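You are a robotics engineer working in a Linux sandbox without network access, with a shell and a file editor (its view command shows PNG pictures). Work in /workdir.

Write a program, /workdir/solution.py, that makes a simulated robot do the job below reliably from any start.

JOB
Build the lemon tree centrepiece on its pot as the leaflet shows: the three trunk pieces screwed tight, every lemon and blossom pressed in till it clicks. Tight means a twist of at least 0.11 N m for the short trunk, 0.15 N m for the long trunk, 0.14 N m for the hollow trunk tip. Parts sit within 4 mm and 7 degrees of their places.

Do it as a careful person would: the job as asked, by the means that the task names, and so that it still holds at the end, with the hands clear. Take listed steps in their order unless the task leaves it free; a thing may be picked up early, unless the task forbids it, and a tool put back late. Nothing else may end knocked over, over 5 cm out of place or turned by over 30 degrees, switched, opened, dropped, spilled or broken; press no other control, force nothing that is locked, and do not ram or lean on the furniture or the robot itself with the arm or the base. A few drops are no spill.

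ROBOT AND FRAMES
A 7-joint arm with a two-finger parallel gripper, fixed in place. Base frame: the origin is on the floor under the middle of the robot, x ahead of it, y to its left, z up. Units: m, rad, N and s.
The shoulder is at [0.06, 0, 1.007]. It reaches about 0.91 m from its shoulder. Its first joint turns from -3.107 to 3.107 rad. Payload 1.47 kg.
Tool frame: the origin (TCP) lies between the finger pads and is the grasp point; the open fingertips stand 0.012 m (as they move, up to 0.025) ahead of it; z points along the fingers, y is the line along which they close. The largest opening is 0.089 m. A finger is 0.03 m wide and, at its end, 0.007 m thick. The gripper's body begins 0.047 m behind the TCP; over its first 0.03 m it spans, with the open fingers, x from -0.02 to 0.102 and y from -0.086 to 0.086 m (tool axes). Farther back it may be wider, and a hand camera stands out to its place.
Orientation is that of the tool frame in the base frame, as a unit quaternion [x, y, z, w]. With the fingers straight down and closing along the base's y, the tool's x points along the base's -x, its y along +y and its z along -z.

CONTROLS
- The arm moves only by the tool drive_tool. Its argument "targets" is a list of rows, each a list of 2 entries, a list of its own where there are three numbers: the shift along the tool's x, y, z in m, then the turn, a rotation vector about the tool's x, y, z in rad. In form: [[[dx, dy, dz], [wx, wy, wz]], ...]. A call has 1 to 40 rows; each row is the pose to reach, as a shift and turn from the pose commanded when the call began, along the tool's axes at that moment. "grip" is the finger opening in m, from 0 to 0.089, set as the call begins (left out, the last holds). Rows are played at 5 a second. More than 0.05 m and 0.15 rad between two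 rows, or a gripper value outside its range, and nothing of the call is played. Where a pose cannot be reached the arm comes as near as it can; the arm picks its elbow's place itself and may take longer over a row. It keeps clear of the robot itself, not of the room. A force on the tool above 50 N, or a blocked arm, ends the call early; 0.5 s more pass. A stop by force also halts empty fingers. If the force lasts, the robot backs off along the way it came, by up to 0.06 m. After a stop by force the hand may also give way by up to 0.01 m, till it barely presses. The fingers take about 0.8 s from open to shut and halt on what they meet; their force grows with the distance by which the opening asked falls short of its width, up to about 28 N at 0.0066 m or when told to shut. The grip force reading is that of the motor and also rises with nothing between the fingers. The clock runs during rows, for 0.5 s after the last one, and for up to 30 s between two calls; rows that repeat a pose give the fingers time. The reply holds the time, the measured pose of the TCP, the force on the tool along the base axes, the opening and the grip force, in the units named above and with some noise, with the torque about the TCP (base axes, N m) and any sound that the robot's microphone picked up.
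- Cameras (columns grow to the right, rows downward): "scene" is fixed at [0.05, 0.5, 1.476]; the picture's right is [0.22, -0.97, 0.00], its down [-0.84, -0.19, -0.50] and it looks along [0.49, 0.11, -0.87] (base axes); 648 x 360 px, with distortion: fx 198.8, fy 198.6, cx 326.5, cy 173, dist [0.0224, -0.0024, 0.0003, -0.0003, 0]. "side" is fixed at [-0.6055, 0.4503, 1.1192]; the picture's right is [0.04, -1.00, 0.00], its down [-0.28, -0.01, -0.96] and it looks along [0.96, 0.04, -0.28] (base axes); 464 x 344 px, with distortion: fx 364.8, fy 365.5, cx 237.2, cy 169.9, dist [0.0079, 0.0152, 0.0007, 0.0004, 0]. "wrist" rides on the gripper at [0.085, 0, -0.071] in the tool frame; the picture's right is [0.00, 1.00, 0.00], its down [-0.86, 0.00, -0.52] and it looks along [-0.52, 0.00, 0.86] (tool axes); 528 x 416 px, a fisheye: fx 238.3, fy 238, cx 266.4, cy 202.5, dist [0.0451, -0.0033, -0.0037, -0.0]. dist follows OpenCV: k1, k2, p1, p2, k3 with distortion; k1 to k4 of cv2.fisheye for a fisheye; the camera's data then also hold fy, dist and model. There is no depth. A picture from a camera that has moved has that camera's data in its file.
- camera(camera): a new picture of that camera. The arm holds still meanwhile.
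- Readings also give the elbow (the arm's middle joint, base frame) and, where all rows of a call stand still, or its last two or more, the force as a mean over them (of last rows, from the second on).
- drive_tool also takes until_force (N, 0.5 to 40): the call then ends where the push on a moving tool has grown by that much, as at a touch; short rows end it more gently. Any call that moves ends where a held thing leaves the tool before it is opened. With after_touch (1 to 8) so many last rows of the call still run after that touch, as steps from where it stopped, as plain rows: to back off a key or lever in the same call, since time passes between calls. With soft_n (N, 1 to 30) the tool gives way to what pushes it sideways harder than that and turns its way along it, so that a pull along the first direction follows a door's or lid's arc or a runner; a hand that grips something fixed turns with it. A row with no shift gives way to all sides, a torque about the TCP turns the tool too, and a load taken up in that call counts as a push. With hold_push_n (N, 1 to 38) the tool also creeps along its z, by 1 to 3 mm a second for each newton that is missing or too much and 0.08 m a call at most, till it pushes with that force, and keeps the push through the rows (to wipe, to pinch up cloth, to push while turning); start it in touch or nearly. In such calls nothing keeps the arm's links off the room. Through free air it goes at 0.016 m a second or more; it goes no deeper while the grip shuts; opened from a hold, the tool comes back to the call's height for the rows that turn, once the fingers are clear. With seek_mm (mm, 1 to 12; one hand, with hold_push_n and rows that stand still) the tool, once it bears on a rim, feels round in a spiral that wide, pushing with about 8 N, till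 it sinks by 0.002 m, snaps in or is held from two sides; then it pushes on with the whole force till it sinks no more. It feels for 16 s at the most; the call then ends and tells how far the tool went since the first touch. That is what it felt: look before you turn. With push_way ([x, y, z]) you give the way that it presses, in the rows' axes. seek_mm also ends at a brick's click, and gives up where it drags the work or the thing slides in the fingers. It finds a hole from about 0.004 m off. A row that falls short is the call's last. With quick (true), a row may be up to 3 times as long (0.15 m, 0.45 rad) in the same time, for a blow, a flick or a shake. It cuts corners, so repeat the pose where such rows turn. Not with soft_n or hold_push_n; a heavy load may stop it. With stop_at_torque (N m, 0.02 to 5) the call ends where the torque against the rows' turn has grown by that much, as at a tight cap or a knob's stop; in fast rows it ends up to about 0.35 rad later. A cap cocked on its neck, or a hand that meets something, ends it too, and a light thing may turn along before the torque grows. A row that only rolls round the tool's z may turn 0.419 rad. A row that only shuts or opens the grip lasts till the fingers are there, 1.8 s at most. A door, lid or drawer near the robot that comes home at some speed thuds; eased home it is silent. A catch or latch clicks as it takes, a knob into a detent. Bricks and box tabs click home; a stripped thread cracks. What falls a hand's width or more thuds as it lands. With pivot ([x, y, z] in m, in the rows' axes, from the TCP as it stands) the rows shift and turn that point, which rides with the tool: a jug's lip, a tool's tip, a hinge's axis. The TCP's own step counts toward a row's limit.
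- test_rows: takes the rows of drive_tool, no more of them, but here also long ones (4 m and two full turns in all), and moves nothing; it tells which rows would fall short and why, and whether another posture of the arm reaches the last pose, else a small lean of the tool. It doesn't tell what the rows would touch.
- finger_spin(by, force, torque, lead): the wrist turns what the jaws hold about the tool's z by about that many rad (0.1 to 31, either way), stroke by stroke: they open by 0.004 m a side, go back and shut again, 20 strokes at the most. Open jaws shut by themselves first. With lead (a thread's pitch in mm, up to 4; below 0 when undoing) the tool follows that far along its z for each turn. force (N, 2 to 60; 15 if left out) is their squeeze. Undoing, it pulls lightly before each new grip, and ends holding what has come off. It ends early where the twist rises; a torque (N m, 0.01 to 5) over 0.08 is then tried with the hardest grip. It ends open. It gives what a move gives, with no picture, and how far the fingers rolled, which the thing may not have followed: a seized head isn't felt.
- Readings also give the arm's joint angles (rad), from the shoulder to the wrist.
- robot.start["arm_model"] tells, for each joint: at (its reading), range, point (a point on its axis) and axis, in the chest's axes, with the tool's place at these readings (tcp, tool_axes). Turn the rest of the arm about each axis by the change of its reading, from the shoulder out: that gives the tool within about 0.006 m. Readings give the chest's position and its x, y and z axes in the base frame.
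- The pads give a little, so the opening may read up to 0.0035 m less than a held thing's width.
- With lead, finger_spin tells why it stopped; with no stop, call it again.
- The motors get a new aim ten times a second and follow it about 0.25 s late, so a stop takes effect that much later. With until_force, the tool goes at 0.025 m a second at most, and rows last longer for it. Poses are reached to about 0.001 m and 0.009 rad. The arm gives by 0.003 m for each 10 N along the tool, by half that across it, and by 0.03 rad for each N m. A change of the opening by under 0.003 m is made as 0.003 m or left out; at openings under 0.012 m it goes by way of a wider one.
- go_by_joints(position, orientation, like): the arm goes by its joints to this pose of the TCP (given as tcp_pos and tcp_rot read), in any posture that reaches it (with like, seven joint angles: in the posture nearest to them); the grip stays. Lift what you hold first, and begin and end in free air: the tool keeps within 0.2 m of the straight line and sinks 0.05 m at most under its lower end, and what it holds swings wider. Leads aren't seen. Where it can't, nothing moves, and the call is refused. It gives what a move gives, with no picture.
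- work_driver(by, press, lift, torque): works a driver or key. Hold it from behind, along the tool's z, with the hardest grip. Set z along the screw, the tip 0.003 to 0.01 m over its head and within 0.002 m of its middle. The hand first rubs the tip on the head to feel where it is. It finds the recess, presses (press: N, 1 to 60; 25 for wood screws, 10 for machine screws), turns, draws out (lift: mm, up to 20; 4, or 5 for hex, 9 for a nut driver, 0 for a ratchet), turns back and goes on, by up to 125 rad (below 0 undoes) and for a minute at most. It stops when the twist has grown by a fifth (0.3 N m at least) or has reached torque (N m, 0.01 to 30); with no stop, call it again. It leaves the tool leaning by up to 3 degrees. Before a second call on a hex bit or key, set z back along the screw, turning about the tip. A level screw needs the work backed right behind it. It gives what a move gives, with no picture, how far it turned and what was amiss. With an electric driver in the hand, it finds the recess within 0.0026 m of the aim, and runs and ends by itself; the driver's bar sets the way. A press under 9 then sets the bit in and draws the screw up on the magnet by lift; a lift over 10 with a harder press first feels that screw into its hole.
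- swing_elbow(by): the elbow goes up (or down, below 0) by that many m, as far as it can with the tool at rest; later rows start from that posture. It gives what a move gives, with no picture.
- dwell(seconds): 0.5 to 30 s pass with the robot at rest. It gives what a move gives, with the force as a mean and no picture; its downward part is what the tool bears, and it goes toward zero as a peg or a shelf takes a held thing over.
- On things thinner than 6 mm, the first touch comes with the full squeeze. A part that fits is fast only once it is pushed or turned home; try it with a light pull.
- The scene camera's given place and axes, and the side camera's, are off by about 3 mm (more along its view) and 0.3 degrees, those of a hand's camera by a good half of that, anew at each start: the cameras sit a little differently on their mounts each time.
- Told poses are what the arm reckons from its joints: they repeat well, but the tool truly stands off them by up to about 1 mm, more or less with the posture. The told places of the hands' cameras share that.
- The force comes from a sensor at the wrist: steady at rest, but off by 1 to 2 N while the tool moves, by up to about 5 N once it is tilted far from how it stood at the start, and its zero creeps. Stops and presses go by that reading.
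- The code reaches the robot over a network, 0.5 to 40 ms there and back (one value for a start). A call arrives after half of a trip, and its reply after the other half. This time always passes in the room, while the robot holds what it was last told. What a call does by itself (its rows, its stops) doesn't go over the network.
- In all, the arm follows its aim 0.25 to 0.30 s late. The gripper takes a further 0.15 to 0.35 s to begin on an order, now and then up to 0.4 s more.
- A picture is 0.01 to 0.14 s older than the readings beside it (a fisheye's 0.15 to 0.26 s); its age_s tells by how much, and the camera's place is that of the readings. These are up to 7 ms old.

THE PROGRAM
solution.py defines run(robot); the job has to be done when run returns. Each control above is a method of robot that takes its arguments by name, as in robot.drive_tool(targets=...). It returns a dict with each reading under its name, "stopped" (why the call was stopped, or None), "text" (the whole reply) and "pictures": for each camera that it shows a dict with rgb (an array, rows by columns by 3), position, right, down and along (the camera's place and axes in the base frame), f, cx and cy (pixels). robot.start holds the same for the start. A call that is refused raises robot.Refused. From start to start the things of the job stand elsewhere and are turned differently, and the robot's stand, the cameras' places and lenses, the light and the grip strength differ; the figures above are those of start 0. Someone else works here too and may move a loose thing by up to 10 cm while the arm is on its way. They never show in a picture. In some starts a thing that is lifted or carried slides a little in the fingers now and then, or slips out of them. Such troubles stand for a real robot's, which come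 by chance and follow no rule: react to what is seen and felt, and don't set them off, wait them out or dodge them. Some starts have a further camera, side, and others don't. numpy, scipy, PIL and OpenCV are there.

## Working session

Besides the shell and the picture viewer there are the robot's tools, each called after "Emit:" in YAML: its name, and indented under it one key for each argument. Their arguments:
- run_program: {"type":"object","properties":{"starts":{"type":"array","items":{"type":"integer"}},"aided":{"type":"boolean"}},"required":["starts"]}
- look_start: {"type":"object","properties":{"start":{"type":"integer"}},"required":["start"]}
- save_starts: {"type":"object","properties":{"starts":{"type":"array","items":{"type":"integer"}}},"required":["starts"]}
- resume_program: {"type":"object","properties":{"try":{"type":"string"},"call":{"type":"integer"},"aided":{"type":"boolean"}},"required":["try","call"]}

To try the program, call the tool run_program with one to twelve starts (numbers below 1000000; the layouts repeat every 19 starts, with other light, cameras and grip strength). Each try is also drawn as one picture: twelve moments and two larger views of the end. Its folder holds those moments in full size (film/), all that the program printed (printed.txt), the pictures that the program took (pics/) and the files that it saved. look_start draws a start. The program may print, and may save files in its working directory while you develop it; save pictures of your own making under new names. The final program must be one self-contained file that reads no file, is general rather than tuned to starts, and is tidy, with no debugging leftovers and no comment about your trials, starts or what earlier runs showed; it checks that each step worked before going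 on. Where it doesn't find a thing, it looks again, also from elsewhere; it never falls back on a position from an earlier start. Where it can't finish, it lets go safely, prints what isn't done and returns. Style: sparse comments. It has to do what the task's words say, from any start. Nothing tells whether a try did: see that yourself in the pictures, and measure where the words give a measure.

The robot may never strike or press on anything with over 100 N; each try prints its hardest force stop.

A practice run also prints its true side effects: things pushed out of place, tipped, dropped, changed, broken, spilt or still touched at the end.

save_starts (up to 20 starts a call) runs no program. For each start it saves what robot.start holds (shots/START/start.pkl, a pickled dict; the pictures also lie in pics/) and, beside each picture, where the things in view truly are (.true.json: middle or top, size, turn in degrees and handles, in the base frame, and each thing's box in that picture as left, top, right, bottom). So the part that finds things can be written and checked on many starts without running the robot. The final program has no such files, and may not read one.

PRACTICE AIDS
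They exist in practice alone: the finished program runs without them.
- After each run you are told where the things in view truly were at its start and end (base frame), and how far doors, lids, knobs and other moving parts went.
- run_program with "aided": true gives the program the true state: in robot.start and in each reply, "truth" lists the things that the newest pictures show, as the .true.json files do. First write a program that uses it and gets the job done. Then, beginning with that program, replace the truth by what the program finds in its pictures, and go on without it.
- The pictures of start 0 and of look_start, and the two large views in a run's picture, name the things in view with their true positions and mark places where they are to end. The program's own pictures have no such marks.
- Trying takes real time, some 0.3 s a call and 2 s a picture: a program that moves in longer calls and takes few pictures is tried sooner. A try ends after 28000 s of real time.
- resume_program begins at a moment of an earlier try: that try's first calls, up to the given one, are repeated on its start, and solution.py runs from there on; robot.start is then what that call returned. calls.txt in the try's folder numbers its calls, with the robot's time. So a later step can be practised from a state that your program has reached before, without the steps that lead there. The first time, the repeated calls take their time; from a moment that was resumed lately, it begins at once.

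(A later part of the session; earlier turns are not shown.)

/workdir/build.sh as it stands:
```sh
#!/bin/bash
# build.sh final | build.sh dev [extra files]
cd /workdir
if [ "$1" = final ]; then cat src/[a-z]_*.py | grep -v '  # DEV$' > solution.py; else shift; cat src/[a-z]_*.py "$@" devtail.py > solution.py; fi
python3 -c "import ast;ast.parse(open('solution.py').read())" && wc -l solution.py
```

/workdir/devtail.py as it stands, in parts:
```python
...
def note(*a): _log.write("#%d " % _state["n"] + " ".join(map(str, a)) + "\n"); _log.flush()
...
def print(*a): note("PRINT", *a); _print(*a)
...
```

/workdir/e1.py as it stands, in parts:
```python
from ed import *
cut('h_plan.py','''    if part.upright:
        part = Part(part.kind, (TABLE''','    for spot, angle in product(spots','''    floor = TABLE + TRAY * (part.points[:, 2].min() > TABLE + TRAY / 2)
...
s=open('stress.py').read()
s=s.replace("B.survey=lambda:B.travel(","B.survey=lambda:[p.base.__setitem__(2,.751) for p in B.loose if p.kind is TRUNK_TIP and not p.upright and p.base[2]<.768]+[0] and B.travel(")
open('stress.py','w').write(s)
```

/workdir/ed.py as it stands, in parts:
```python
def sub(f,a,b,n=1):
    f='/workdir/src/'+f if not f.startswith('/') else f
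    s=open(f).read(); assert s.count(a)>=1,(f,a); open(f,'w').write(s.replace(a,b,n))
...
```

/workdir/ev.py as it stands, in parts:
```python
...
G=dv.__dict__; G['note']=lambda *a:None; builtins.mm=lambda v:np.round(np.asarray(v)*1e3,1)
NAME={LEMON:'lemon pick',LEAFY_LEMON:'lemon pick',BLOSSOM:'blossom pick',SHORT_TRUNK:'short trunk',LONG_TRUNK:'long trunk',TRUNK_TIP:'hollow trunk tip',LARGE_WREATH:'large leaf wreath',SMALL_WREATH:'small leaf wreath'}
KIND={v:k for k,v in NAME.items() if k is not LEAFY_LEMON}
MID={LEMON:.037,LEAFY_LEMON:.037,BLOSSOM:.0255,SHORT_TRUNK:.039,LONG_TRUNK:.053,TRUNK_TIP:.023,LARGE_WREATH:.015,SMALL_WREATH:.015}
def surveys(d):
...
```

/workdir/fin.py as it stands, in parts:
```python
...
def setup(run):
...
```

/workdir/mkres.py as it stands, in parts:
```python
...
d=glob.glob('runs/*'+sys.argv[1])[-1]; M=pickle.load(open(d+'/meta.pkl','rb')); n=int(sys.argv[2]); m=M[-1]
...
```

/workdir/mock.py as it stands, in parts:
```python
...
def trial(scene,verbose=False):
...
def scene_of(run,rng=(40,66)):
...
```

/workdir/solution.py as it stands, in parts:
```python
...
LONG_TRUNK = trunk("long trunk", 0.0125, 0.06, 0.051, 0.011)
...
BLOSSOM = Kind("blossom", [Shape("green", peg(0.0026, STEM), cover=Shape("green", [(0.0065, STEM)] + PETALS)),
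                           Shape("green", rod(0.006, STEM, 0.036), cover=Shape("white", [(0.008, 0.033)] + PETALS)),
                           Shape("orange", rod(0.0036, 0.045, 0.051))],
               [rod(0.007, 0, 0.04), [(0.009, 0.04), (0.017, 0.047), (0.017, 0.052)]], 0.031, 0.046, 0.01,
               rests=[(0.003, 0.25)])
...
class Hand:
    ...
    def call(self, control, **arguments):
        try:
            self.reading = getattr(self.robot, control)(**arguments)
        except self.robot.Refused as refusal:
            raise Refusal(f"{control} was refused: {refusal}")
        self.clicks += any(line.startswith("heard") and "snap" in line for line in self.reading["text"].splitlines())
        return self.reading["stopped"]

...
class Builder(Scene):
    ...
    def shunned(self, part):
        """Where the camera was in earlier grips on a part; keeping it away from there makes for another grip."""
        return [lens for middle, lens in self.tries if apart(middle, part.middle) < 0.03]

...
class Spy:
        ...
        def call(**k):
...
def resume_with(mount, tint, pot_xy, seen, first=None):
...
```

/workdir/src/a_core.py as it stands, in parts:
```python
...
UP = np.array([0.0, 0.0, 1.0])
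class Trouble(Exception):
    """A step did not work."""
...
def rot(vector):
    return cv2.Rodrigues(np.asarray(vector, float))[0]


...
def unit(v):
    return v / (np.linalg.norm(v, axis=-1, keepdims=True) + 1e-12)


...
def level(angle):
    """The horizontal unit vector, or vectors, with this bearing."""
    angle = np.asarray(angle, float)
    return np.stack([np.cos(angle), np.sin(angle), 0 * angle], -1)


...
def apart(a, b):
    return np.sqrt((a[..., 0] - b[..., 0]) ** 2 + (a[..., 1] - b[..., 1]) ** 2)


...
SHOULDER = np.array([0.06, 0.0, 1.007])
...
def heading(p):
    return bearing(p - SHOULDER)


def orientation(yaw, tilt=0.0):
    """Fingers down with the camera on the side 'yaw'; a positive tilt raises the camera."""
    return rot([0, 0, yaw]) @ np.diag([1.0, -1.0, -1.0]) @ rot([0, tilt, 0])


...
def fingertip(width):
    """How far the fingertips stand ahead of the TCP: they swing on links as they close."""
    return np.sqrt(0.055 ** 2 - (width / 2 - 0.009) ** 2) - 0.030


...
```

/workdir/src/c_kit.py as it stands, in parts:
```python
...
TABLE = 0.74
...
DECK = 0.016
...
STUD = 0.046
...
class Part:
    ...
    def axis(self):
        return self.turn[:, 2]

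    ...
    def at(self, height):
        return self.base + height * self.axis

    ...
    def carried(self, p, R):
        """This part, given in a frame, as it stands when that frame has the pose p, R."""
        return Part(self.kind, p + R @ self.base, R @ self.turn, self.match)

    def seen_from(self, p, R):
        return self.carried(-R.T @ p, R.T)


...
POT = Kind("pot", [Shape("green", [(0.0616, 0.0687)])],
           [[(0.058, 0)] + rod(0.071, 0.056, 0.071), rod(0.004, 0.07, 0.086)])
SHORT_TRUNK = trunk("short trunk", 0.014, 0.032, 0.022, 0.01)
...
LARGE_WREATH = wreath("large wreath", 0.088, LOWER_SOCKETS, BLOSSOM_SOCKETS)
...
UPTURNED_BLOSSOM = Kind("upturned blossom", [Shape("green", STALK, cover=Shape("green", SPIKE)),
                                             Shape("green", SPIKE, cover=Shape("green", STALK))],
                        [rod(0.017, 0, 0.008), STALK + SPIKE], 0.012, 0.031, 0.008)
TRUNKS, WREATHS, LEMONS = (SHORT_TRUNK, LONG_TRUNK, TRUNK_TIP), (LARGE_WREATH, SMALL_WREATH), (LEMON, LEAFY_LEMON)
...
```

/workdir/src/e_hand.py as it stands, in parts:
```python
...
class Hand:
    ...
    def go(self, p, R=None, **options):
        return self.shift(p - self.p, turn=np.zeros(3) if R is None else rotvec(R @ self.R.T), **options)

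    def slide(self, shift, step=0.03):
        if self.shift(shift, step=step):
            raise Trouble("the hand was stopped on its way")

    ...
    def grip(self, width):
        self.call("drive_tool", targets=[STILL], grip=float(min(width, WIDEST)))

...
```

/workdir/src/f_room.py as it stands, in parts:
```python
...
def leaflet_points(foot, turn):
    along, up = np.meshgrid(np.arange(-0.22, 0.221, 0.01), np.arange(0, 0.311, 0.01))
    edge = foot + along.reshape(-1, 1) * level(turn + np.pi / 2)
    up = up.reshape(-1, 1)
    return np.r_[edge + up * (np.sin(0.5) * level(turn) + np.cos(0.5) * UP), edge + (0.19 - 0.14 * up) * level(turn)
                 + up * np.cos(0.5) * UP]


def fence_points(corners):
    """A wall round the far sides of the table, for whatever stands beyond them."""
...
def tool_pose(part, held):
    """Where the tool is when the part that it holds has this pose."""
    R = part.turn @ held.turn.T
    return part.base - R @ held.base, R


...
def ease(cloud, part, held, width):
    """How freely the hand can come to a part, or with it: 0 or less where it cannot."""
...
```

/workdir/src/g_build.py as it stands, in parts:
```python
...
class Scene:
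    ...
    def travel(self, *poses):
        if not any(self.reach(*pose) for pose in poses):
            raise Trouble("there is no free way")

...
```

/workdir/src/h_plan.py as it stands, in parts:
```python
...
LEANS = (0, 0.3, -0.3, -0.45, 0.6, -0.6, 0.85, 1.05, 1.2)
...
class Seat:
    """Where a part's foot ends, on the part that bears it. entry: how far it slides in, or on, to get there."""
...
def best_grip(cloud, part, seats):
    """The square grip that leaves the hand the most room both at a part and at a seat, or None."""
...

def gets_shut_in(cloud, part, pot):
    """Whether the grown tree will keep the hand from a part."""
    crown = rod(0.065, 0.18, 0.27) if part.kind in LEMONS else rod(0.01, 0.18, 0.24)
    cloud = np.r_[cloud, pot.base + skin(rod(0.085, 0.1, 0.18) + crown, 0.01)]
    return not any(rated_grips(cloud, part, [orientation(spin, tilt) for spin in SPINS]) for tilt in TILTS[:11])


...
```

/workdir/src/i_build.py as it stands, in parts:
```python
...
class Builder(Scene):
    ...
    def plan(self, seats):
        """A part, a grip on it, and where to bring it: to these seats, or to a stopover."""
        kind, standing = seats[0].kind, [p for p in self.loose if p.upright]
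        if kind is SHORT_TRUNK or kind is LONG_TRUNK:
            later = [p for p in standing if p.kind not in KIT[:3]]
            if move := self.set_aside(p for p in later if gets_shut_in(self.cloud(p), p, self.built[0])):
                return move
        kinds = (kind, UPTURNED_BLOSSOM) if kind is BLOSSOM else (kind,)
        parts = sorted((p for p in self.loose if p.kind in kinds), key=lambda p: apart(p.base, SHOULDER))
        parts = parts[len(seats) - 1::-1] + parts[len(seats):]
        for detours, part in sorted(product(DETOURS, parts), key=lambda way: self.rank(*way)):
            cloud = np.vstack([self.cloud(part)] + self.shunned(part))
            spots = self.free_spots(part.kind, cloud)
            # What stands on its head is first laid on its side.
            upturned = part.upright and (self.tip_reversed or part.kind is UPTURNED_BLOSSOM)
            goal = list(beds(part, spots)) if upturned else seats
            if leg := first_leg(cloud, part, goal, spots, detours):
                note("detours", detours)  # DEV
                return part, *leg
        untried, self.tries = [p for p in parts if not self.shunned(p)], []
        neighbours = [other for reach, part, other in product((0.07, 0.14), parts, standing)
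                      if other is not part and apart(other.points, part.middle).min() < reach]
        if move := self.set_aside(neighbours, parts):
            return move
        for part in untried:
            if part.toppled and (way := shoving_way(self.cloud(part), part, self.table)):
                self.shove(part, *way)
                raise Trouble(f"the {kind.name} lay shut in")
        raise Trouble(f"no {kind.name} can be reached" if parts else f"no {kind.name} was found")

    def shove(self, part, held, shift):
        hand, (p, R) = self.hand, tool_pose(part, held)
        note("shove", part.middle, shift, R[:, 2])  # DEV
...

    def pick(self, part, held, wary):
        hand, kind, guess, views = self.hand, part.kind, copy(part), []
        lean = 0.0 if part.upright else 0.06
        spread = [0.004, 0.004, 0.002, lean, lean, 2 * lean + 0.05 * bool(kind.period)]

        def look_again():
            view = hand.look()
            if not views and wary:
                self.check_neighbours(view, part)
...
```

```bash
cd /workdir; cat /tmp/ev.txt | cut -c1-170; cat mkres.py; grep -n "PRINT\|found large\|leaflet" runs/032_start103/log.txt | head -6; grep "PRINT\|plan trunk\|found trunk tip\|detours ('\|down \[" runs/032_start106/log.txt | tail -22 | cut -c1-150
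```

```text
025_start63 75 9 2s 
025_start64 75 9 2s 
025_start65 76 9 2s 
025_start66 75 9 2s 
025_start67 75 9 3s 
025_start68 76 9 3s 
025_start69 76 9 3s 
025_start70 75 9 3s 
025_start71 75 9 3s 
025_start72 75 9 5s 
026_start73 76 9 2s 
026_start73 1337 9 3s 
026_start73 1446 9 3s 
026_start73 1501 9 3s 
026_start73 1570 9 3s 
026_start73 1633 12 3s 
026_start73 1702 9 2s 
026_start73 1771 9 2s 
026_start73 1840 9 2s 
026_start73 1903 12 3s 
026_start74 75 9 2s 
026_start74 657 9 3s blossom~0.26/1
026_start75 75 9 2s 
026_start75 1226 9 3s lemon~0.70/2
026_start75 1275 12 3s lemon~0.67/2
026_start75 1324 12 3s lemon~0.68/2
026_start75 1373 12 3s lemon~0.71/3
026_start75 1422 12 3s lemon~0.68/2
026_start75 1471 12 3s lemon~0.69/2
026_start75 1520 12 3s lemon~0.71/2
026_start75 1569 12 3s lemon~0.66/2
026_start75 1618 12 3s lemon~0.68/2
026_start76 76 9 2s 
026_start76 200 9 2s 
026_start77 76 9 2s 
026_start78 75 9 2s 
026_start78 597 9 4s lemon~0.75/3
026_start79 75 9 10s 
026_start80 76 9 2s 
026_start81 76 9 2s 
026_start82 75 9 2s 
029_start83 75 9 2s 
029_start83 651 9 3s blossom~0.34/2
029_start83 857 9 4s blossom~0.34/2
029_start83 1165 9 1s 
029_start83 1379 9 3s trunk t~0.80/2
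029_start83 1481 9 2s trunk t~0.79/2
029_start83 1666 9 2s FALSE trunk tip ly 0.45 e296; MISS hollow trunk tip t180 [0.426, 0.37, 0.985]
029_start83 1803 12 3s FALSE trunk tip ly 0.45 e403; MISS hollow trunk tip t180 [0.427, 0.371, 0.985]
029_start83 1943 12 3s FALSE trunk tip ly 0.42 e403; MISS hollow trunk tip t180 [0.426, 0.37, 0.985]
029_start83 2081 12 3s FALSE trunk tip ly 0.43 e297; MISS hollow trunk tip t180 [0.428, 0.37, 0.985]
023_start45 75 9 4s 
Traceback (most recent call last):
  File "/workdir/ev.py", line 55, in <module>
    for n in ([ns[int(i)] for i in which.split(',') if int(i)<len(ns)] if which else ns): check(d,n)
                                                                                          ~~~~~^^^^^
  File "/workdir/ev.py", line 41, in check
    t,e=nearest(p,T); tilt=np.degrees(between(p.axis,UP)); ok=e<.009 and abs(tilt-t['tilt'])<25
        ~~~~~~~^^^^^
  File "/workdir/ev.py", line 31, in nearest
    c=p.at(MID[p.kind]); U=[t for t in T if t['name']==NAME[p.kind]]
           ~~~^^^^^^^^
KeyError: Kind(name='upturned blossom', shapes=[Shape(colour='green', profile=[(0.0058, 0.012), (0.0058, 0.039)], offset=(0.0, 0.0, 0.0), cover=Shape(colour='green', prof
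"""mkres.py run call [first]: the line that resumes a dev run at that call."""
import sys,pickle,glob,numpy as np
d=glob.glob('runs/*'+sys.argv[1])[-1]; M=pickle.load(open(d+'/meta.pkl','rb')); n=int(sys.argv[2]); m=M[-1]
seen=[]
import re
pot=np.array(re.search(r'mount .*\] \[(.*)\]',open(d+'/log.txt').read()).group(1).split(),float)
for k in [k for k in M if k[0]<=n+60][::-1]:
    for t in k[6] or []:
        c=np.array(t['centre'])
        top={'lemon pick':(.881,.971),'blossom pick':(.87,),'short trunk':(.849,),'long trunk':(.925,),'hollow trunk tip':(.985,),'large leaf wreath':(.857,),'small leaf wreath':(.947,)}.get(t['name'],())
        if np.hypot(*(c-pot)[:2])<.08 and any(abs(c[2]-z)<.002 for z in top) and all(s[0]!=t['name'] or np.linalg.norm(c-s[1])>.02 for s in seen): seen.append((t['name'],t['centre'],t['yaw']))
if seen and not any(s[0]=='short trunk' for s in seen): seen.append(('short trunk',[*seen[0][1][:2],.849],0))
hub=[s for s in seen if s[0]=='large leaf wreath']
print("resume_with(%s, %s, %s, %s%s)"%(m[4].round(6).tolist(),[float(x) for x in m[5]],hub[0][1][:2] if hub else pot[:2].tolist(),seen,", first" if len(sys.argv)>3 else ""))
print(len(seen),file=sys.stderr)
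35:#76 leaflet [0.3268 0.8365 0.74  ] 0.6975424489101563 0.63878554
37:#76 found large wreath [0.7459 0.4597 0.7384] 0.62 
144:#160 PRINT Setback: the large wreath is not where it was
168:#198 found large wreath [0.8141 0.4864 0.7388] 0.57 
192:#211 PRINT Setback: no large wreath can be reached
215:#249 found large wreath [0.8145 0.4865 0.7383] 0.58 
#483 down [0.3 0.3 0.3] 5.1899999999999995
#550 down [ 0.7  0.7 -1.6] 4.28
#625 down [ 0.  -0.3 -0.6] 4.7299999999999995
#688 down [-0.3  0.1 -0.4] 4.83
#753 down [ 0.2 -0.2 -0.2] 4.26
#819 down [-0.  -0.1 -0.7] 5.16
#873 down [0.7 0.5 0.7] 4.2
#888 PRINT TEST: the tip is turned over on purpose
#888 plan trunk tip [0.4267 0.0592 0.739 ] score 0.38 tilt 0.30 entry 0.0
#975 found trunk tip [ 0.6127 -0.3315  0.7489] 0.83 [ 0.3935 -0.9193 -0.003 ]
#975 plan trunk tip [ 0.6127 -0.3315  0.7489] score -1.31 tilt -1.57 entry 0.016
#1021 down [ 0.1 -0.2  0.6] 5.449999999999999
#1021 PRINT Setback: the trunk tip meets no thread, so it is upside down
#1092 found trunk tip [ 0.5202 -0.1753  0.7487] 0.86 [ 0.6037  0.7972 -0.0067]
#1105 plan trunk tip [ 0.5202 -0.1753  0.7487] score -1.18 tilt 1.35 entry 0.016
#1209 down [ 2.4 -0.7  6.9] 4.15
#1302 down [-0.6  1.2 -2. ] 4.13
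#1331 PRINT Setback: the lemon is not where it was
#1492 down [ 2.6 -1.7  2.7] 4.29
#1572 down [-0.5  0.1 -0.8] 4.02
#1630 down [ 0.  -0.3  1. ] 5.180000000000001
#1646 PRINT The lemon tree is built.
```

```bash
cd /workdir; python3 - <<'E'
from ed import *
sub('h_plan.py','''def gets_shut_in''','''def dragging_way(cloud, part, seats):
    """How to draw a wreath to where it can be gripped: its pose under the shut fingers and their shift; or None."""
    ahead, radius = heading(part.base), part.kind.radius
    for length, turn in product((0.08, 0.11, 0.05), (0, 0.4, -0.4, 0.8, -0.8, 1.3, -1.3)):
        shift = -length * level(ahead + turn)
        free = all(apart(cloud, part.base + share * shift).min() > radius + 0.008 for share in (0.5, 1))
        if free and best_grip(cloud, part.carried(shift, np.eye(3)), seats):
            for tilt, side in product(LEANS, (0, np.pi)):
                R = orientation(ahead + side, tilt)
                corner = [-0.015 * np.sign(R[2, 0].round(3)), 0, fingertip(0)]
                p = part.at(DECK + 0.003) + (radius - 0.02) * unit(shift) - R @ corner
                held = part.seen_from(p, R)
                if all(ease(cloud, held.carried(p + share * shift, R), held, 0) > 0 for share in (0, 0.5, 1)):
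                    return held, shift
    return None


def gets_shut_in''')
sub('i_build.py','''                raise Trouble(f"the {kind.name} lay shut in")
''','''                raise Trouble(f"the {kind.name} lay shut in")
            if kind in WREATHS and (way := dragging_way(self.cloud(part), part, seats)):
                self.drag(part, *way)
                raise Trouble(f"the {kind.name} lay out of reach")
''')
sub('i_build.py','''    def pick(self, part, held, wary):''','''    def drag(self, part, held, shift):
        hand, (p, R) = self.hand, tool_pose(part, held)
        note("drag", part.base, shift, R[:, 2])  # DEV
        hand.grip(0)
        self.travel((p + 0.04 * UP, R))
        hand.go(p, step=0.012, rest=2)
        hand.shift(shift, step=0.003, hold_push_n=3, push_way=(-UP @ R).tolist())
        hand.slide(0.05 * UP, 0.012)

    def pick(self, part, held, wary):''')
E
sed -i "s/^NAME={LEMON/NAME={UPTURNED_BLOSSOM:'blossom pick',LEMON/; s/^MID={LEMON/MID={UPTURNED_BLOSSOM:.0255,LEMON/" ev.py
cat > t15.py <<'E'
from t7 import *
pot,leaf,front,table,trays,parts=scene_of('032_start103')
w=[p for p in parts if p.kind is LARGE_WREATH][0]
cloud=np.concatenate([leaflet_points(leaf,front),fence_points(table),trays,Part(POT,pot).points,Part(SHORT_TRUNK,pot+.07*UP).points]+[p.points for p in parts if p is not w and p.kind is not SHORT_TRUNK])
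seats=[Seat(LARGE_WREATH,Part(SHORT_TRUNK,pot+.07*UP),.032*UP,STUD,rot(front*UP))]; G['note']=lambda *a:None
for r in (.82,.84,.86,.88,.9,.92,.94,.96):
    w.base=np.r_[(SHOULDER+r*level(.572))[:2],TABLE]; t=time.time(); g=best_grip(cloud,w,seats); d=dragging_way(cloud,w,seats)
    print(r,g and np.round(np.arcsin(-g.axis[0]),2),d and (np.round(d[1],3),np.round(tool_pose(w,d[0])[1][:,2],2),np.round(tool_pose(w,d[0])[1][:,0],2)),'%.0fs'%(time.time()-t))
E
python3 t15.py; python3 mkres.py 032_start103 198
```

```text
0.82 -0.52 (array([-0.067, -0.043, -0.   ]), array([ 0.25,  0.16, -0.96]), array([0.8 , 0.52, 0.3 ])) 0s
0.84 -0.62 (array([-0.067, -0.043, -0.   ]), array([ 0.25,  0.16, -0.96]), array([0.8 , 0.52, 0.3 ])) 0s
0.86 -0.75 (array([-0.016, -0.078, -0.   ]), array([ 0.47,  0.31, -0.83]), array([0.69, 0.45, 0.56])) 1s
0.88 None (array([-0.045, -0.066, -0.   ]), array([ 0.73,  0.47, -0.5 ]), array([0.42, 0.27, 0.87])) 1s
0.9 None (array([-0.045, -0.066, -0.   ]), array([ 0.73,  0.47, -0.5 ]), array([0.42, 0.27, 0.87])) 1s
0.92 None (array([-0.045, -0.066, -0.   ]), array([ 0.73,  0.47, -0.5 ]), array([0.42, 0.27, 0.87])) 1s
0.94 None None 5s
0.96 None None 4s
resume_with([0.083233, 0.000689, -0.069725, -0.427479, -0.42596, 1.525537], [1.0, 0.8061224222183228, 0.5725806355476379], [0.4268, 0.4415], [('short trunk', [0.427, 0.441, 0.849], 121.0)])1
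```

```bash
cd /workdir; python3 - <<'E' > x_res.py
from fin import *
F,mount,tint,pot,P=setup('031_start106')
seen=[('short trunk',[0.614,0.01,0.849],124.),('large leaf wreath',[0.615,0.01,0.857],-177.),('long trunk',[0.614,0.01,0.925],0.)]+[('lemon pick',c,0.) for c in ([0.678,0.013,0.881],[0.618,-0.053,0.881],[0.612,0.073,0.881],[0.552,0.008,0.881])]
print('''
def first(b):
    fasten = b.fasten
    def once(part):
        fasten(part); raise SystemExit
    b.fasten = once
    b.hand.shift(0.04 * UP, step=0.012)
def _two(robot):
    if robot.start["tcp_pos"][1] > 0:
        resume_with([0.083233, 0.000689, -0.069725, -0.427479, -0.42596, 1.525537], [1.0, 0.8061224222183228, 0.5725806355476379], [0.4268, 0.4415], [('short trunk', [0.427, 0.441, 0.849], 121.0)], first)
    else:
        resume_with(%s, %s, [0.614, 0.01], %s, first)
        Builder.rank = lambda s, d, p: (p.kind is BLOSSOM and p.upright, len(s.shunned(p)))
    try: _run(robot)
    except SystemExit: print("test over")
_run = _two'''%(mount.round(6).tolist(),[float(x) for x in tint],seen))
E
./build.sh dev; cat x_res.py >> solution.py; sed -n '196,199p' runs/032_start103/calls.txt; grep "^#19[6-8]" runs/032_start103/log.txt | head -3 | cut -c1-120
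```

```text
1875 solution.py
196 360.3 s go_by_joints
197 361.6 s dwell
198 361.6 s camera
199 366.3 s drive_tool
#196   > go_by t360 [ -81.4  562.6 1070. ] F [ 0.  -0.2  0.3] Tz 0.01 w 0.0467  
#198 tree [0.  0.  2.2] 0.69324857
#198 round 9 16 16 []
```

Emit:
resume_program:
  try: "032_start103"
  call: 197
  aided: true

```text
start 103: the program ran to its end; ended at 563 s after 138 calls; force stops 0; side effects: none; picture: runs/033_start103/film.png
truly, at the start (base frame, m): large leaf wreath middle [0.746, 0.46, 0.755], turned -110.0 degrees; small leaf wreath middle [0.36, 0.622, 0.755], turned 142.0 degrees; short trunk middle [0.503, 0.351, 0.779], turned 166.0 degrees; long trunk middle [0.47, 0.312, 0.793], turned -16.0 degrees; hollow trunk tip middle [0.35, 0.185, 0.763], turned 76.0 degrees; lemon pick middle [0.134, 0.763, 0.777], turned -17.0 degrees; lemon pick middle [0.04, 0.526, 0.777], turned 56.0 degrees; lemon pick middle [0.209, 0.641, 0.777], turned -175.0 degrees; lemon pick middle [0.296, 0.473, 0.777], turned -44.0 degrees; lemon pick middle [0.141, 0.382, 0.777], turned -101.0 degrees; lemon pick middle [0.303, 0.738, 0.777], turned 1.0 degrees; lemon pick middle [0.343, 0.324, 0.777], turned 18.0 degrees; blossom pick middle [0.687, 0.002, 0.765], turned -83.0 degrees; blossom pick middle [0.431, 0.208, 0.765], turned 25.0 degrees; blossom pick middle [0.593, -0.009, 0.765], turned 67.0 degrees; blossom pick middle [0.423, 0.132, 0.765], turned 54.0 degrees
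truly, at the end (base frame, m): large leaf wreath middle [0.427, 0.441, 0.857], turned -50.0 degrees; small leaf wreath middle [0.36, 0.622, 0.755], turned 142.0 degrees; short trunk middle [0.427, 0.441, 0.849], turned 121.0 degrees; long trunk middle [0.47, 0.312, 0.793], turned -16.0 degrees; hollow trunk tip middle [0.35, 0.185, 0.763], turned 76.0 degrees; lemon pick middle [0.134, 0.763, 0.777], turned -17.0 degrees; lemon pick middle [0.04, 0.526, 0.777], turned 56.0 degrees; lemon pick middle [0.209, 0.641, 0.777], turned -175.0 degrees; lemon pick middle [0.296, 0.473, 0.777], turned -44.0 degrees; lemon pick middle [0.141, 0.382, 0.777], turned -101.0 degrees; lemon pick middle [0.303, 0.738, 0.777], turned 1.0 degrees; lemon pick middle [0.343, 0.324, 0.777], turned 18.0 degrees; blossom pick middle [0.687, 0.002, 0.765], turned -83.0 degrees; blossom pick middle [0.431, 0.208, 0.765], turned 25.0 degrees; blossom pick middle [0.593, -0.009, 0.765], turned 67.0 degrees; blossom pick middle [0.423, 0.132, 0.765], turned 54.0 degrees
Setback: the large wreath lay out of reach
test over
```

```bash
cd /workdir; grep -A9 "drag " runs/033_start103/log.txt | cut -c1-230; grep "found large\|plan \|peck\|down" runs/033_start103/log.txt | cut -c1-140
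```

```text
#38 drag [0.8138 0.4864 0.7383] [-0.045  -0.0661 -0.    ] [ 0.7289  0.4703 -0.4976]
#39   > drive 0.0 t413 [  -1.9  577.  1069.7] M [-0.2 -0.1  0.3] Tz -0.01 w 0.0  
#40   > drive t419 [764.3 424.6 858. ] F [-1.1  0.1  0.6] Tz -0.07 w 0.0  
#41   > go_by t421 [763.5 422.8 857. ] F [-0.9  0.2  0.4] Tz -0.08 w 0.0  
#42   > drive t422 [764.2 423.6 821.9] F [-0.7  0.   0.7] Tz -0.05 w 0.0  
#43   > drive t424 [764.6 422.1 783.1] M [-0.9 -0.   0.6] Tz -0.04 w 0.0  
#44   > drive 3 [-0.867423225594017, 3.512896218562318e-31, 0.49757104789172696] t429 [719.3 356.2 781. ] F [-0.3  0.8  3.1] Tz -0.05 w 0.0  
#45   > drive t431 [719.4 355.9 829.5] F [-0.8 -0.2  0. ] Tz -0.02 w 0.0  
#45 PRINT Setback: the large wreath lay out of reach
#46   > drive t432 [719.8 356.1 870.7] F [-0.9 -0.2  0.3] Tz -0.03 w 0.0  
#38 found large wreath [0.8138 0.4864 0.7383] 0.56 
#38 plan large wreath [0.7466 0.443  0.7383] score 0.82 tilt -0.52 entry 0.046
#38 plan large wreath [0.7688 0.4203 0.7383] score 0.82 tilt -0.52 entry 0.046
#82 found large wreath [0.7744 0.4277 0.7383] 0.59 
#95 plan large wreath [0.7744 0.4277 0.7383] score 0.70 tilt -0.62 entry 0.046
#131 peck 0 [ 0.1 -0.4 -5.5] [0.01 0.03 0.14]
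#135 down [-0.1 -0.1  0.4] 5.25
```

Emit:
resume_program:
  try: "031_start106"
  call: 612
  aided: true

```text
start 106: the program ran to its end; ended at 1267 s after 198 calls; force stops 0; side effects: none; picture: runs/034_start106/film.png
truly, at the start (base frame, m): large leaf wreath middle [0.749, -0.273, 0.755], turned -171.0 degrees; small leaf wreath middle [0.653, 0.255, 0.755], turned 177.0 degrees; short trunk middle [0.391, 0.164, 0.779], turned -86.0 degrees; long trunk middle [0.431, -0.202, 0.793], turned -107.0 degrees; hollow trunk tip middle [0.427, 0.059, 0.763], turned -172.0 degrees; lemon pick middle [0.415, 0.354, 0.777], turned 138.0 degrees; lemon pick middle [0.665, 0.391, 0.777], turned -22.0 degrees; lemon pick middle [0.416, 0.271, 0.777], turned -79.0 degrees; lemon pick middle [0.468, 0.179, 0.783], turned -87.0 degrees; lemon pick middle [0.426, 0.492, 0.777], turned -3.0 degrees; lemon pick middle [0.475, -0.014, 0.777], turned 62.0 degrees; lemon pick middle [0.643, 0.138, 0.777], turned 85.0 degrees; blossom pick middle [0.57, -0.133, 0.765], turned -17.0 degrees; blossom pick middle [0.612, -0.215, 0.765], turned -36.0 degrees; blossom pick middle [0.458, -0.095, 0.765], turned -177.0 degrees; blossom pick middle [0.407, -0.048, 0.765], turned 80.0 degrees
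truly, at the end (base frame, m): large leaf wreath middle [0.615, 0.01, 0.857], turned -177.0 degrees; small leaf wreath middle [0.653, 0.255, 0.755], turned 177.0 degrees; short trunk middle [0.614, 0.01, 0.849], turned 124.0 degrees; long trunk middle [0.614, 0.01, 0.925], turned -102.0 degrees; hollow trunk tip middle [0.427, 0.059, 0.763], turned -172.0 degrees; lemon pick middle [0.678, 0.013, 0.881], turned 96.0 degrees; lemon pick middle [0.665, 0.391, 0.777], turned -22.0 degrees; lemon pick middle [0.618, -0.053, 0.881], turned 59.0 degrees; lemon pick middle [0.612, 0.073, 0.881], turned -55.0 degrees; lemon pick middle [0.426, 0.492, 0.777], turned -3.0 degrees; lemon pick middle [0.552, 0.007, 0.881], turned 49.0 degrees; lemon pick middle [0.643, 0.138, 0.777], turned 85.0 degrees; blossom pick middle [0.57, -0.133, 0.765], turned -17.0 degrees; blossom pick middle [0.568, -0.042, 0.87], turned 123.0 degrees; blossom pick middle [0.458, -0.095, 0.765], turned -177.0 degrees; blossom pick middle [0.407, -0.048, 0.765], turned 80.0 degrees
test over
```

```bash
cd /workdir; grep -v "^#[0-9]*   >" runs/034_start106/log.txt | grep "blossom\|plan\|peck\|down\|held\|pressed\|PRINT\|detours" | cut -c1-175 | head -60; grep -B12 -A5 "drive 0.018" runs/034_start106/log.txt | grep ">" | cut -c1-130 | head -20
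```

```text
#39 found upturned blossom [ 0.6706 -0.269   0.7399] 0.45 
#39 found blossom [ 0.4575 -0.0949  0.74  ] 0.39 
#39 found blossom [ 0.4056 -0.0474  0.7401] 0.39 
#39 found blossom [ 0.5683 -0.1331  0.74  ] 0.36 
#39 plan upturned blossom [ 0.6706 -0.269   0.7399] score 0.74 tilt 0.30 entry 0.0
#39 detours ()
#45 measure upturned blossom [-0.2  0.6  0.3] [0. 0. 0.] 0.49 [ 0.6704 -0.2684  0.7402] 
#45 measure upturned blossom [-0.2  0.6  0.3] [0. 0. 0.] 0.49 [ 0.6704 -0.2684  0.7402] 
#50 measure upturned blossom [ 1.8  2.6 -0.5] [0. 0. 0.] 0.64 [ 0.6722 -0.2659  0.7397] 
#50 measure upturned blossom [ 0.5  2.1 -1.5] [0. 0. 0.] 0.54 [ 0.6711 -0.267   0.7384] 
#57 measure upturned blossom [ 0.3  0.  -0.4] [0. 0. 0.] 0.45 [ 0.6714 -0.2669  0.738 ] 
#57 measure upturned blossom [ 0.4  1.9 -1.9] [0. 0. 0.] 0.48 [ 0.671  -0.2671  0.738 ] 
#65 held True [ 0.  -0.1  0. ] [-0.2  0.   0.1] 0.20 
#65 held False [-0.1 -0.3  0.6] [ 0.2 -0.  -1.4] 0.23 
#69 held True [ 0.  -0.2  0. ] [-0.7  0.   0.2] 0.27 
#69 held False [ 0.5 -0.4 -0.6] [-0.2  0.1  1.5] 0.33 
#73 held True [ 0.  -0.3 -0. ] [-0.3  0.   0.1] 0.40 
#73 held False [ 0.8 -0.4 -1.1] [-0.   0.1  0.5] 0.41 
#123 round 9 10 10 [('blossom', array([ 560.2, -412.4,  739.6]), np.float32(0.21))]
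#136 round 12 10 10 [('blossom', array([ 561.1, -412.1,  741.5]), np.float32(0.34))]
#136 found blossom [ 0.4572 -0.0947  0.7398] 0.43 
#136 found blossom [ 0.4063 -0.0471  0.74  ] 0.39 
#136 found blossom [ 0.5611 -0.4121  0.7415] 0.34 [-0.3409 -0.8969  0.2816]
#136 found blossom [ 0.5703 -0.1333  0.74  ] 0.30 
#136 plan blossom [ 0.5611 -0.4121  0.7415] score -0.55 tilt 0.90 entry 0.013
#136 detours ()
#141 measure blossom [0.5 0.7 2. ] [ 32.2 -11.5  -7.3] 0.63 [ 0.5616 -0.4114  0.7435] | true-me [ 0.3  0.4 -0.8] tilt 75/75.6
#141 measure blossom [0.5 0.7 2. ] [ 32.2 -11.5  -7.3] 0.63 [ 0.5616 -0.4114  0.7435] | true-me [ 0.3  0.4 -0.8] tilt 75/75.6
#146 measure blossom [0.3 1.  1.1] [16.3 -6.   4. ] 0.58 [ 0.5619 -0.4103  0.7446] | true-me [-0.  -0.5 -1.5] tilt 75/76.6
#146 measure blossom [0.6 0.7 2.5] [ 37.9 -11.8  -7.9] 0.63 [ 0.5617 -0.4114  0.744 ] | true-me [ 0.3  0.5 -1.2] tilt 75/75.9
#152 measure blossom [-0.4  0.7  2.6] [ 28.4 -12.5   1.8] 0.53 [ 0.5613 -0.4107  0.7466] | true-me [ 0.7 -0.  -3. ] tilt 75/77.7
#152 measure blossom [0.4 0.7 2.9] [ 44.7 -16.2  -3.7] 0.60 [ 0.5615 -0.4114  0.7444] | true-me [ 0.4  0.5 -1.4] tilt 75/76.4
#160 held True [-0.1 -0.8 -0.1] [  7.9   0.2 -10.6] 0.58 | true-me [-0.2  1.3 -0.1] tilt 75/76.3
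#160 held False [ 0.3 -0.7 -0.7] [ 9.7  4.1 -5.6] 0.57 | true-me [-0.1  1.2 -0.7] tilt 75/76.6
#165 held True [0.  0.7 0. ] [-9.6  0.1 12.3] 0.27 | true-me [-0.8 -1.4 -1.6] tilt 1/0.8
#165 held False [ 0.2  0.7 -0.1] [-13.2   1.7   7.6] 0.28 | true-me [-0.6 -1.3 -1.5] tilt 1/0.7
#170 held True [-0.  -0.3 -0. ] [ 2.9  0.1 -3.8] 0.26 | true-me [-1.  -1.6 -1.6] tilt 1/0.3
#170 held False [ 0.  -0.2 -0.4] [-1.4  2.1  0.8] 0.24 | true-me [-0.8 -1.4 -1.8] tilt 1/0.2
#173 held True [0.  0.1 0. ] [-1.5  0.1  2.1] 0.24 | true-me [-1.2 -1.5 -1.2] tilt 1/0.0
#173 held False [0.9 0.1 1. ] [-4.3  2.1  2.5] 0.25 | true-me [-1.4 -1.7  0.1] tilt 1/0.2
#183 peck 0 [-0.2 -0.4 -6.1] [0.16 0.12 0.07]
#187 down [-0.1 -0.4  1.5] 4.43
#192 pressed [1.5 0.  0.3] [-2.69  1.11 17.77] 1
#198 PRINT test over
#74   > drive 6 t1081 [ 556.2 -425.1  774.9] M [1.  0.1 0.5] Tz -0.11 w 0.0127  
#75   > drive t1082 [ 556.2 -425.1  772.6] M [0.9 0.1 0.4] Tz -0.1 w 0.0127  
#76   > drive t1083 [ 556.5 -425.2  771.9] M [ 0.8 -0.1  0.6] Tz -0.09 w 0.0127  
#77   > drive t1084 [ 556.4 -425.1  771. ] M [ 0.8 -0.1  0.6] Tz -0.1 w 0.0127  
#78   > drive t1085 [ 556.3 -424.9  768.5] M [ 0.4 -0.1  0.7] Tz -0.03 w 0.0127  
#79   > drive t1086 [ 556.4 -425.   768.1] M [ 0.1 -0.3  1.8] Tz -0.08 w 0.0127  
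#80   > drive t1088 [ 556.5 -425.   768. ] M [-0.1 -0.3  3.1] Tz -0.03 w 0.0127  
#81   > drive t1089 [ 555.7 -424.3  768. ] M [ 1.2 -0.7  2. ] Tz -0.16 w 0.0127  
#82   > drive t1090 [ 555.7 -424.4  768.8] M [0.6 0.1 1.1] Tz -0.1 w 0.0127  
#83   > drive 0.0187 t1091 [ 555.7 -424.4  768.8] M [ 0.7 -0.1  0.8] Tz -0.09 w 0.0188  
#84   > drive 0.028 t1092 [ 555.7 -424.4  768.8] M [ 0.7 -0.1  0.8] Tz -0.11 w 0.0276  
#85   > drive t1094 [ 555.6 -424.6  828.2] F [0.6 0.1 0.2] Tz -0.08 w 0.0276  
#86   > drive t1095 [ 556.  -424.4  858.3] F [ 0.4 -0.2  0.2] Tz -0.06 w 0.0276  
#87   > drive t1104 [ 306.4  335.7 1034.5] F [ 0.4 -0.4 -0.9] Tz 0.0 w 0.0276  
#88   > drive t1106 [ 176.   362.1 1049.8] F [ 0.4 -0.5  0. ] Tz 0.0 w 0.0276  
```

```bash
cd /workdir
ls /tmp/scene_*.pkl | wc -l; (timeout 420 python3 stress.py 100 160 > /tmp/s1.txt 2>&1 &) ; timeout 420 python3 stress.py 200 260 > /tmp/s2.txt 2>&1; cat /tmp/s1.txt /tmp/s2.txt | wc -l; cat /tmp/s1.txt /tmp/s2.txt | grep "FAIL\|LEFT\|HIT\|Error" | cut -c1-170
```

```text
18
108
104 73 k13 FAIL no lemon can be reached LEFT lemon r0.92 rel0.0 gap0.053 tree0.494 az-2.1 tan0.6 30s [] ['-0.62', '-0.15', '-0.62'] ['no lemon can be reached', 'no lemon 
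240 42 k16 FAIL no leafy lemon can be reached LEFT leafy r0.87 rel1.9 gap1.000 tree0.461 az-2.0 tan1.3 18s [] [] ['no leafy lemon can be re', 'no leafy lemon can be re', 
```

```bash
cd /workdir; cat > t16.py <<'E'
from mock import *
import mock
pk=Builder.pick; st={}
def pick(s,part,held,wary):
    pk(s,part,held,wary)
    if part.kind is LONG_TRUNK and not st:
        st[1]=1; s.hand.robot.w=.0076; s.hand.call('dwell',seconds=1); raise Trouble('slip')
Builder.pick=pick
mo=Builder.mount
def mount(s,seats):
    if len(s.built)>3: raise Trouble('enough')
    return mo(s,seats)
Builder.mount=mount
trial(scene_of('021_start43'),True)
E
python3 t16.py; ./build.sh final; awk 'length>120{print FILENAME":"FNR": "length": "$0}' solution.py; grep -n "note\|traceback\|mm(\|versus\|DEV" solution.py; rm -rf /tmp/src035; cp -r src /tmp/src035
```

```text
Setback: slip
FAIL enough at 4 calls 168 looks 42 7s le1.49/0.15* sh1.31/-0.00 la1.38/0.00 lo1.52/-0.00 lo1.52/-0.00
1787 solution.py
```

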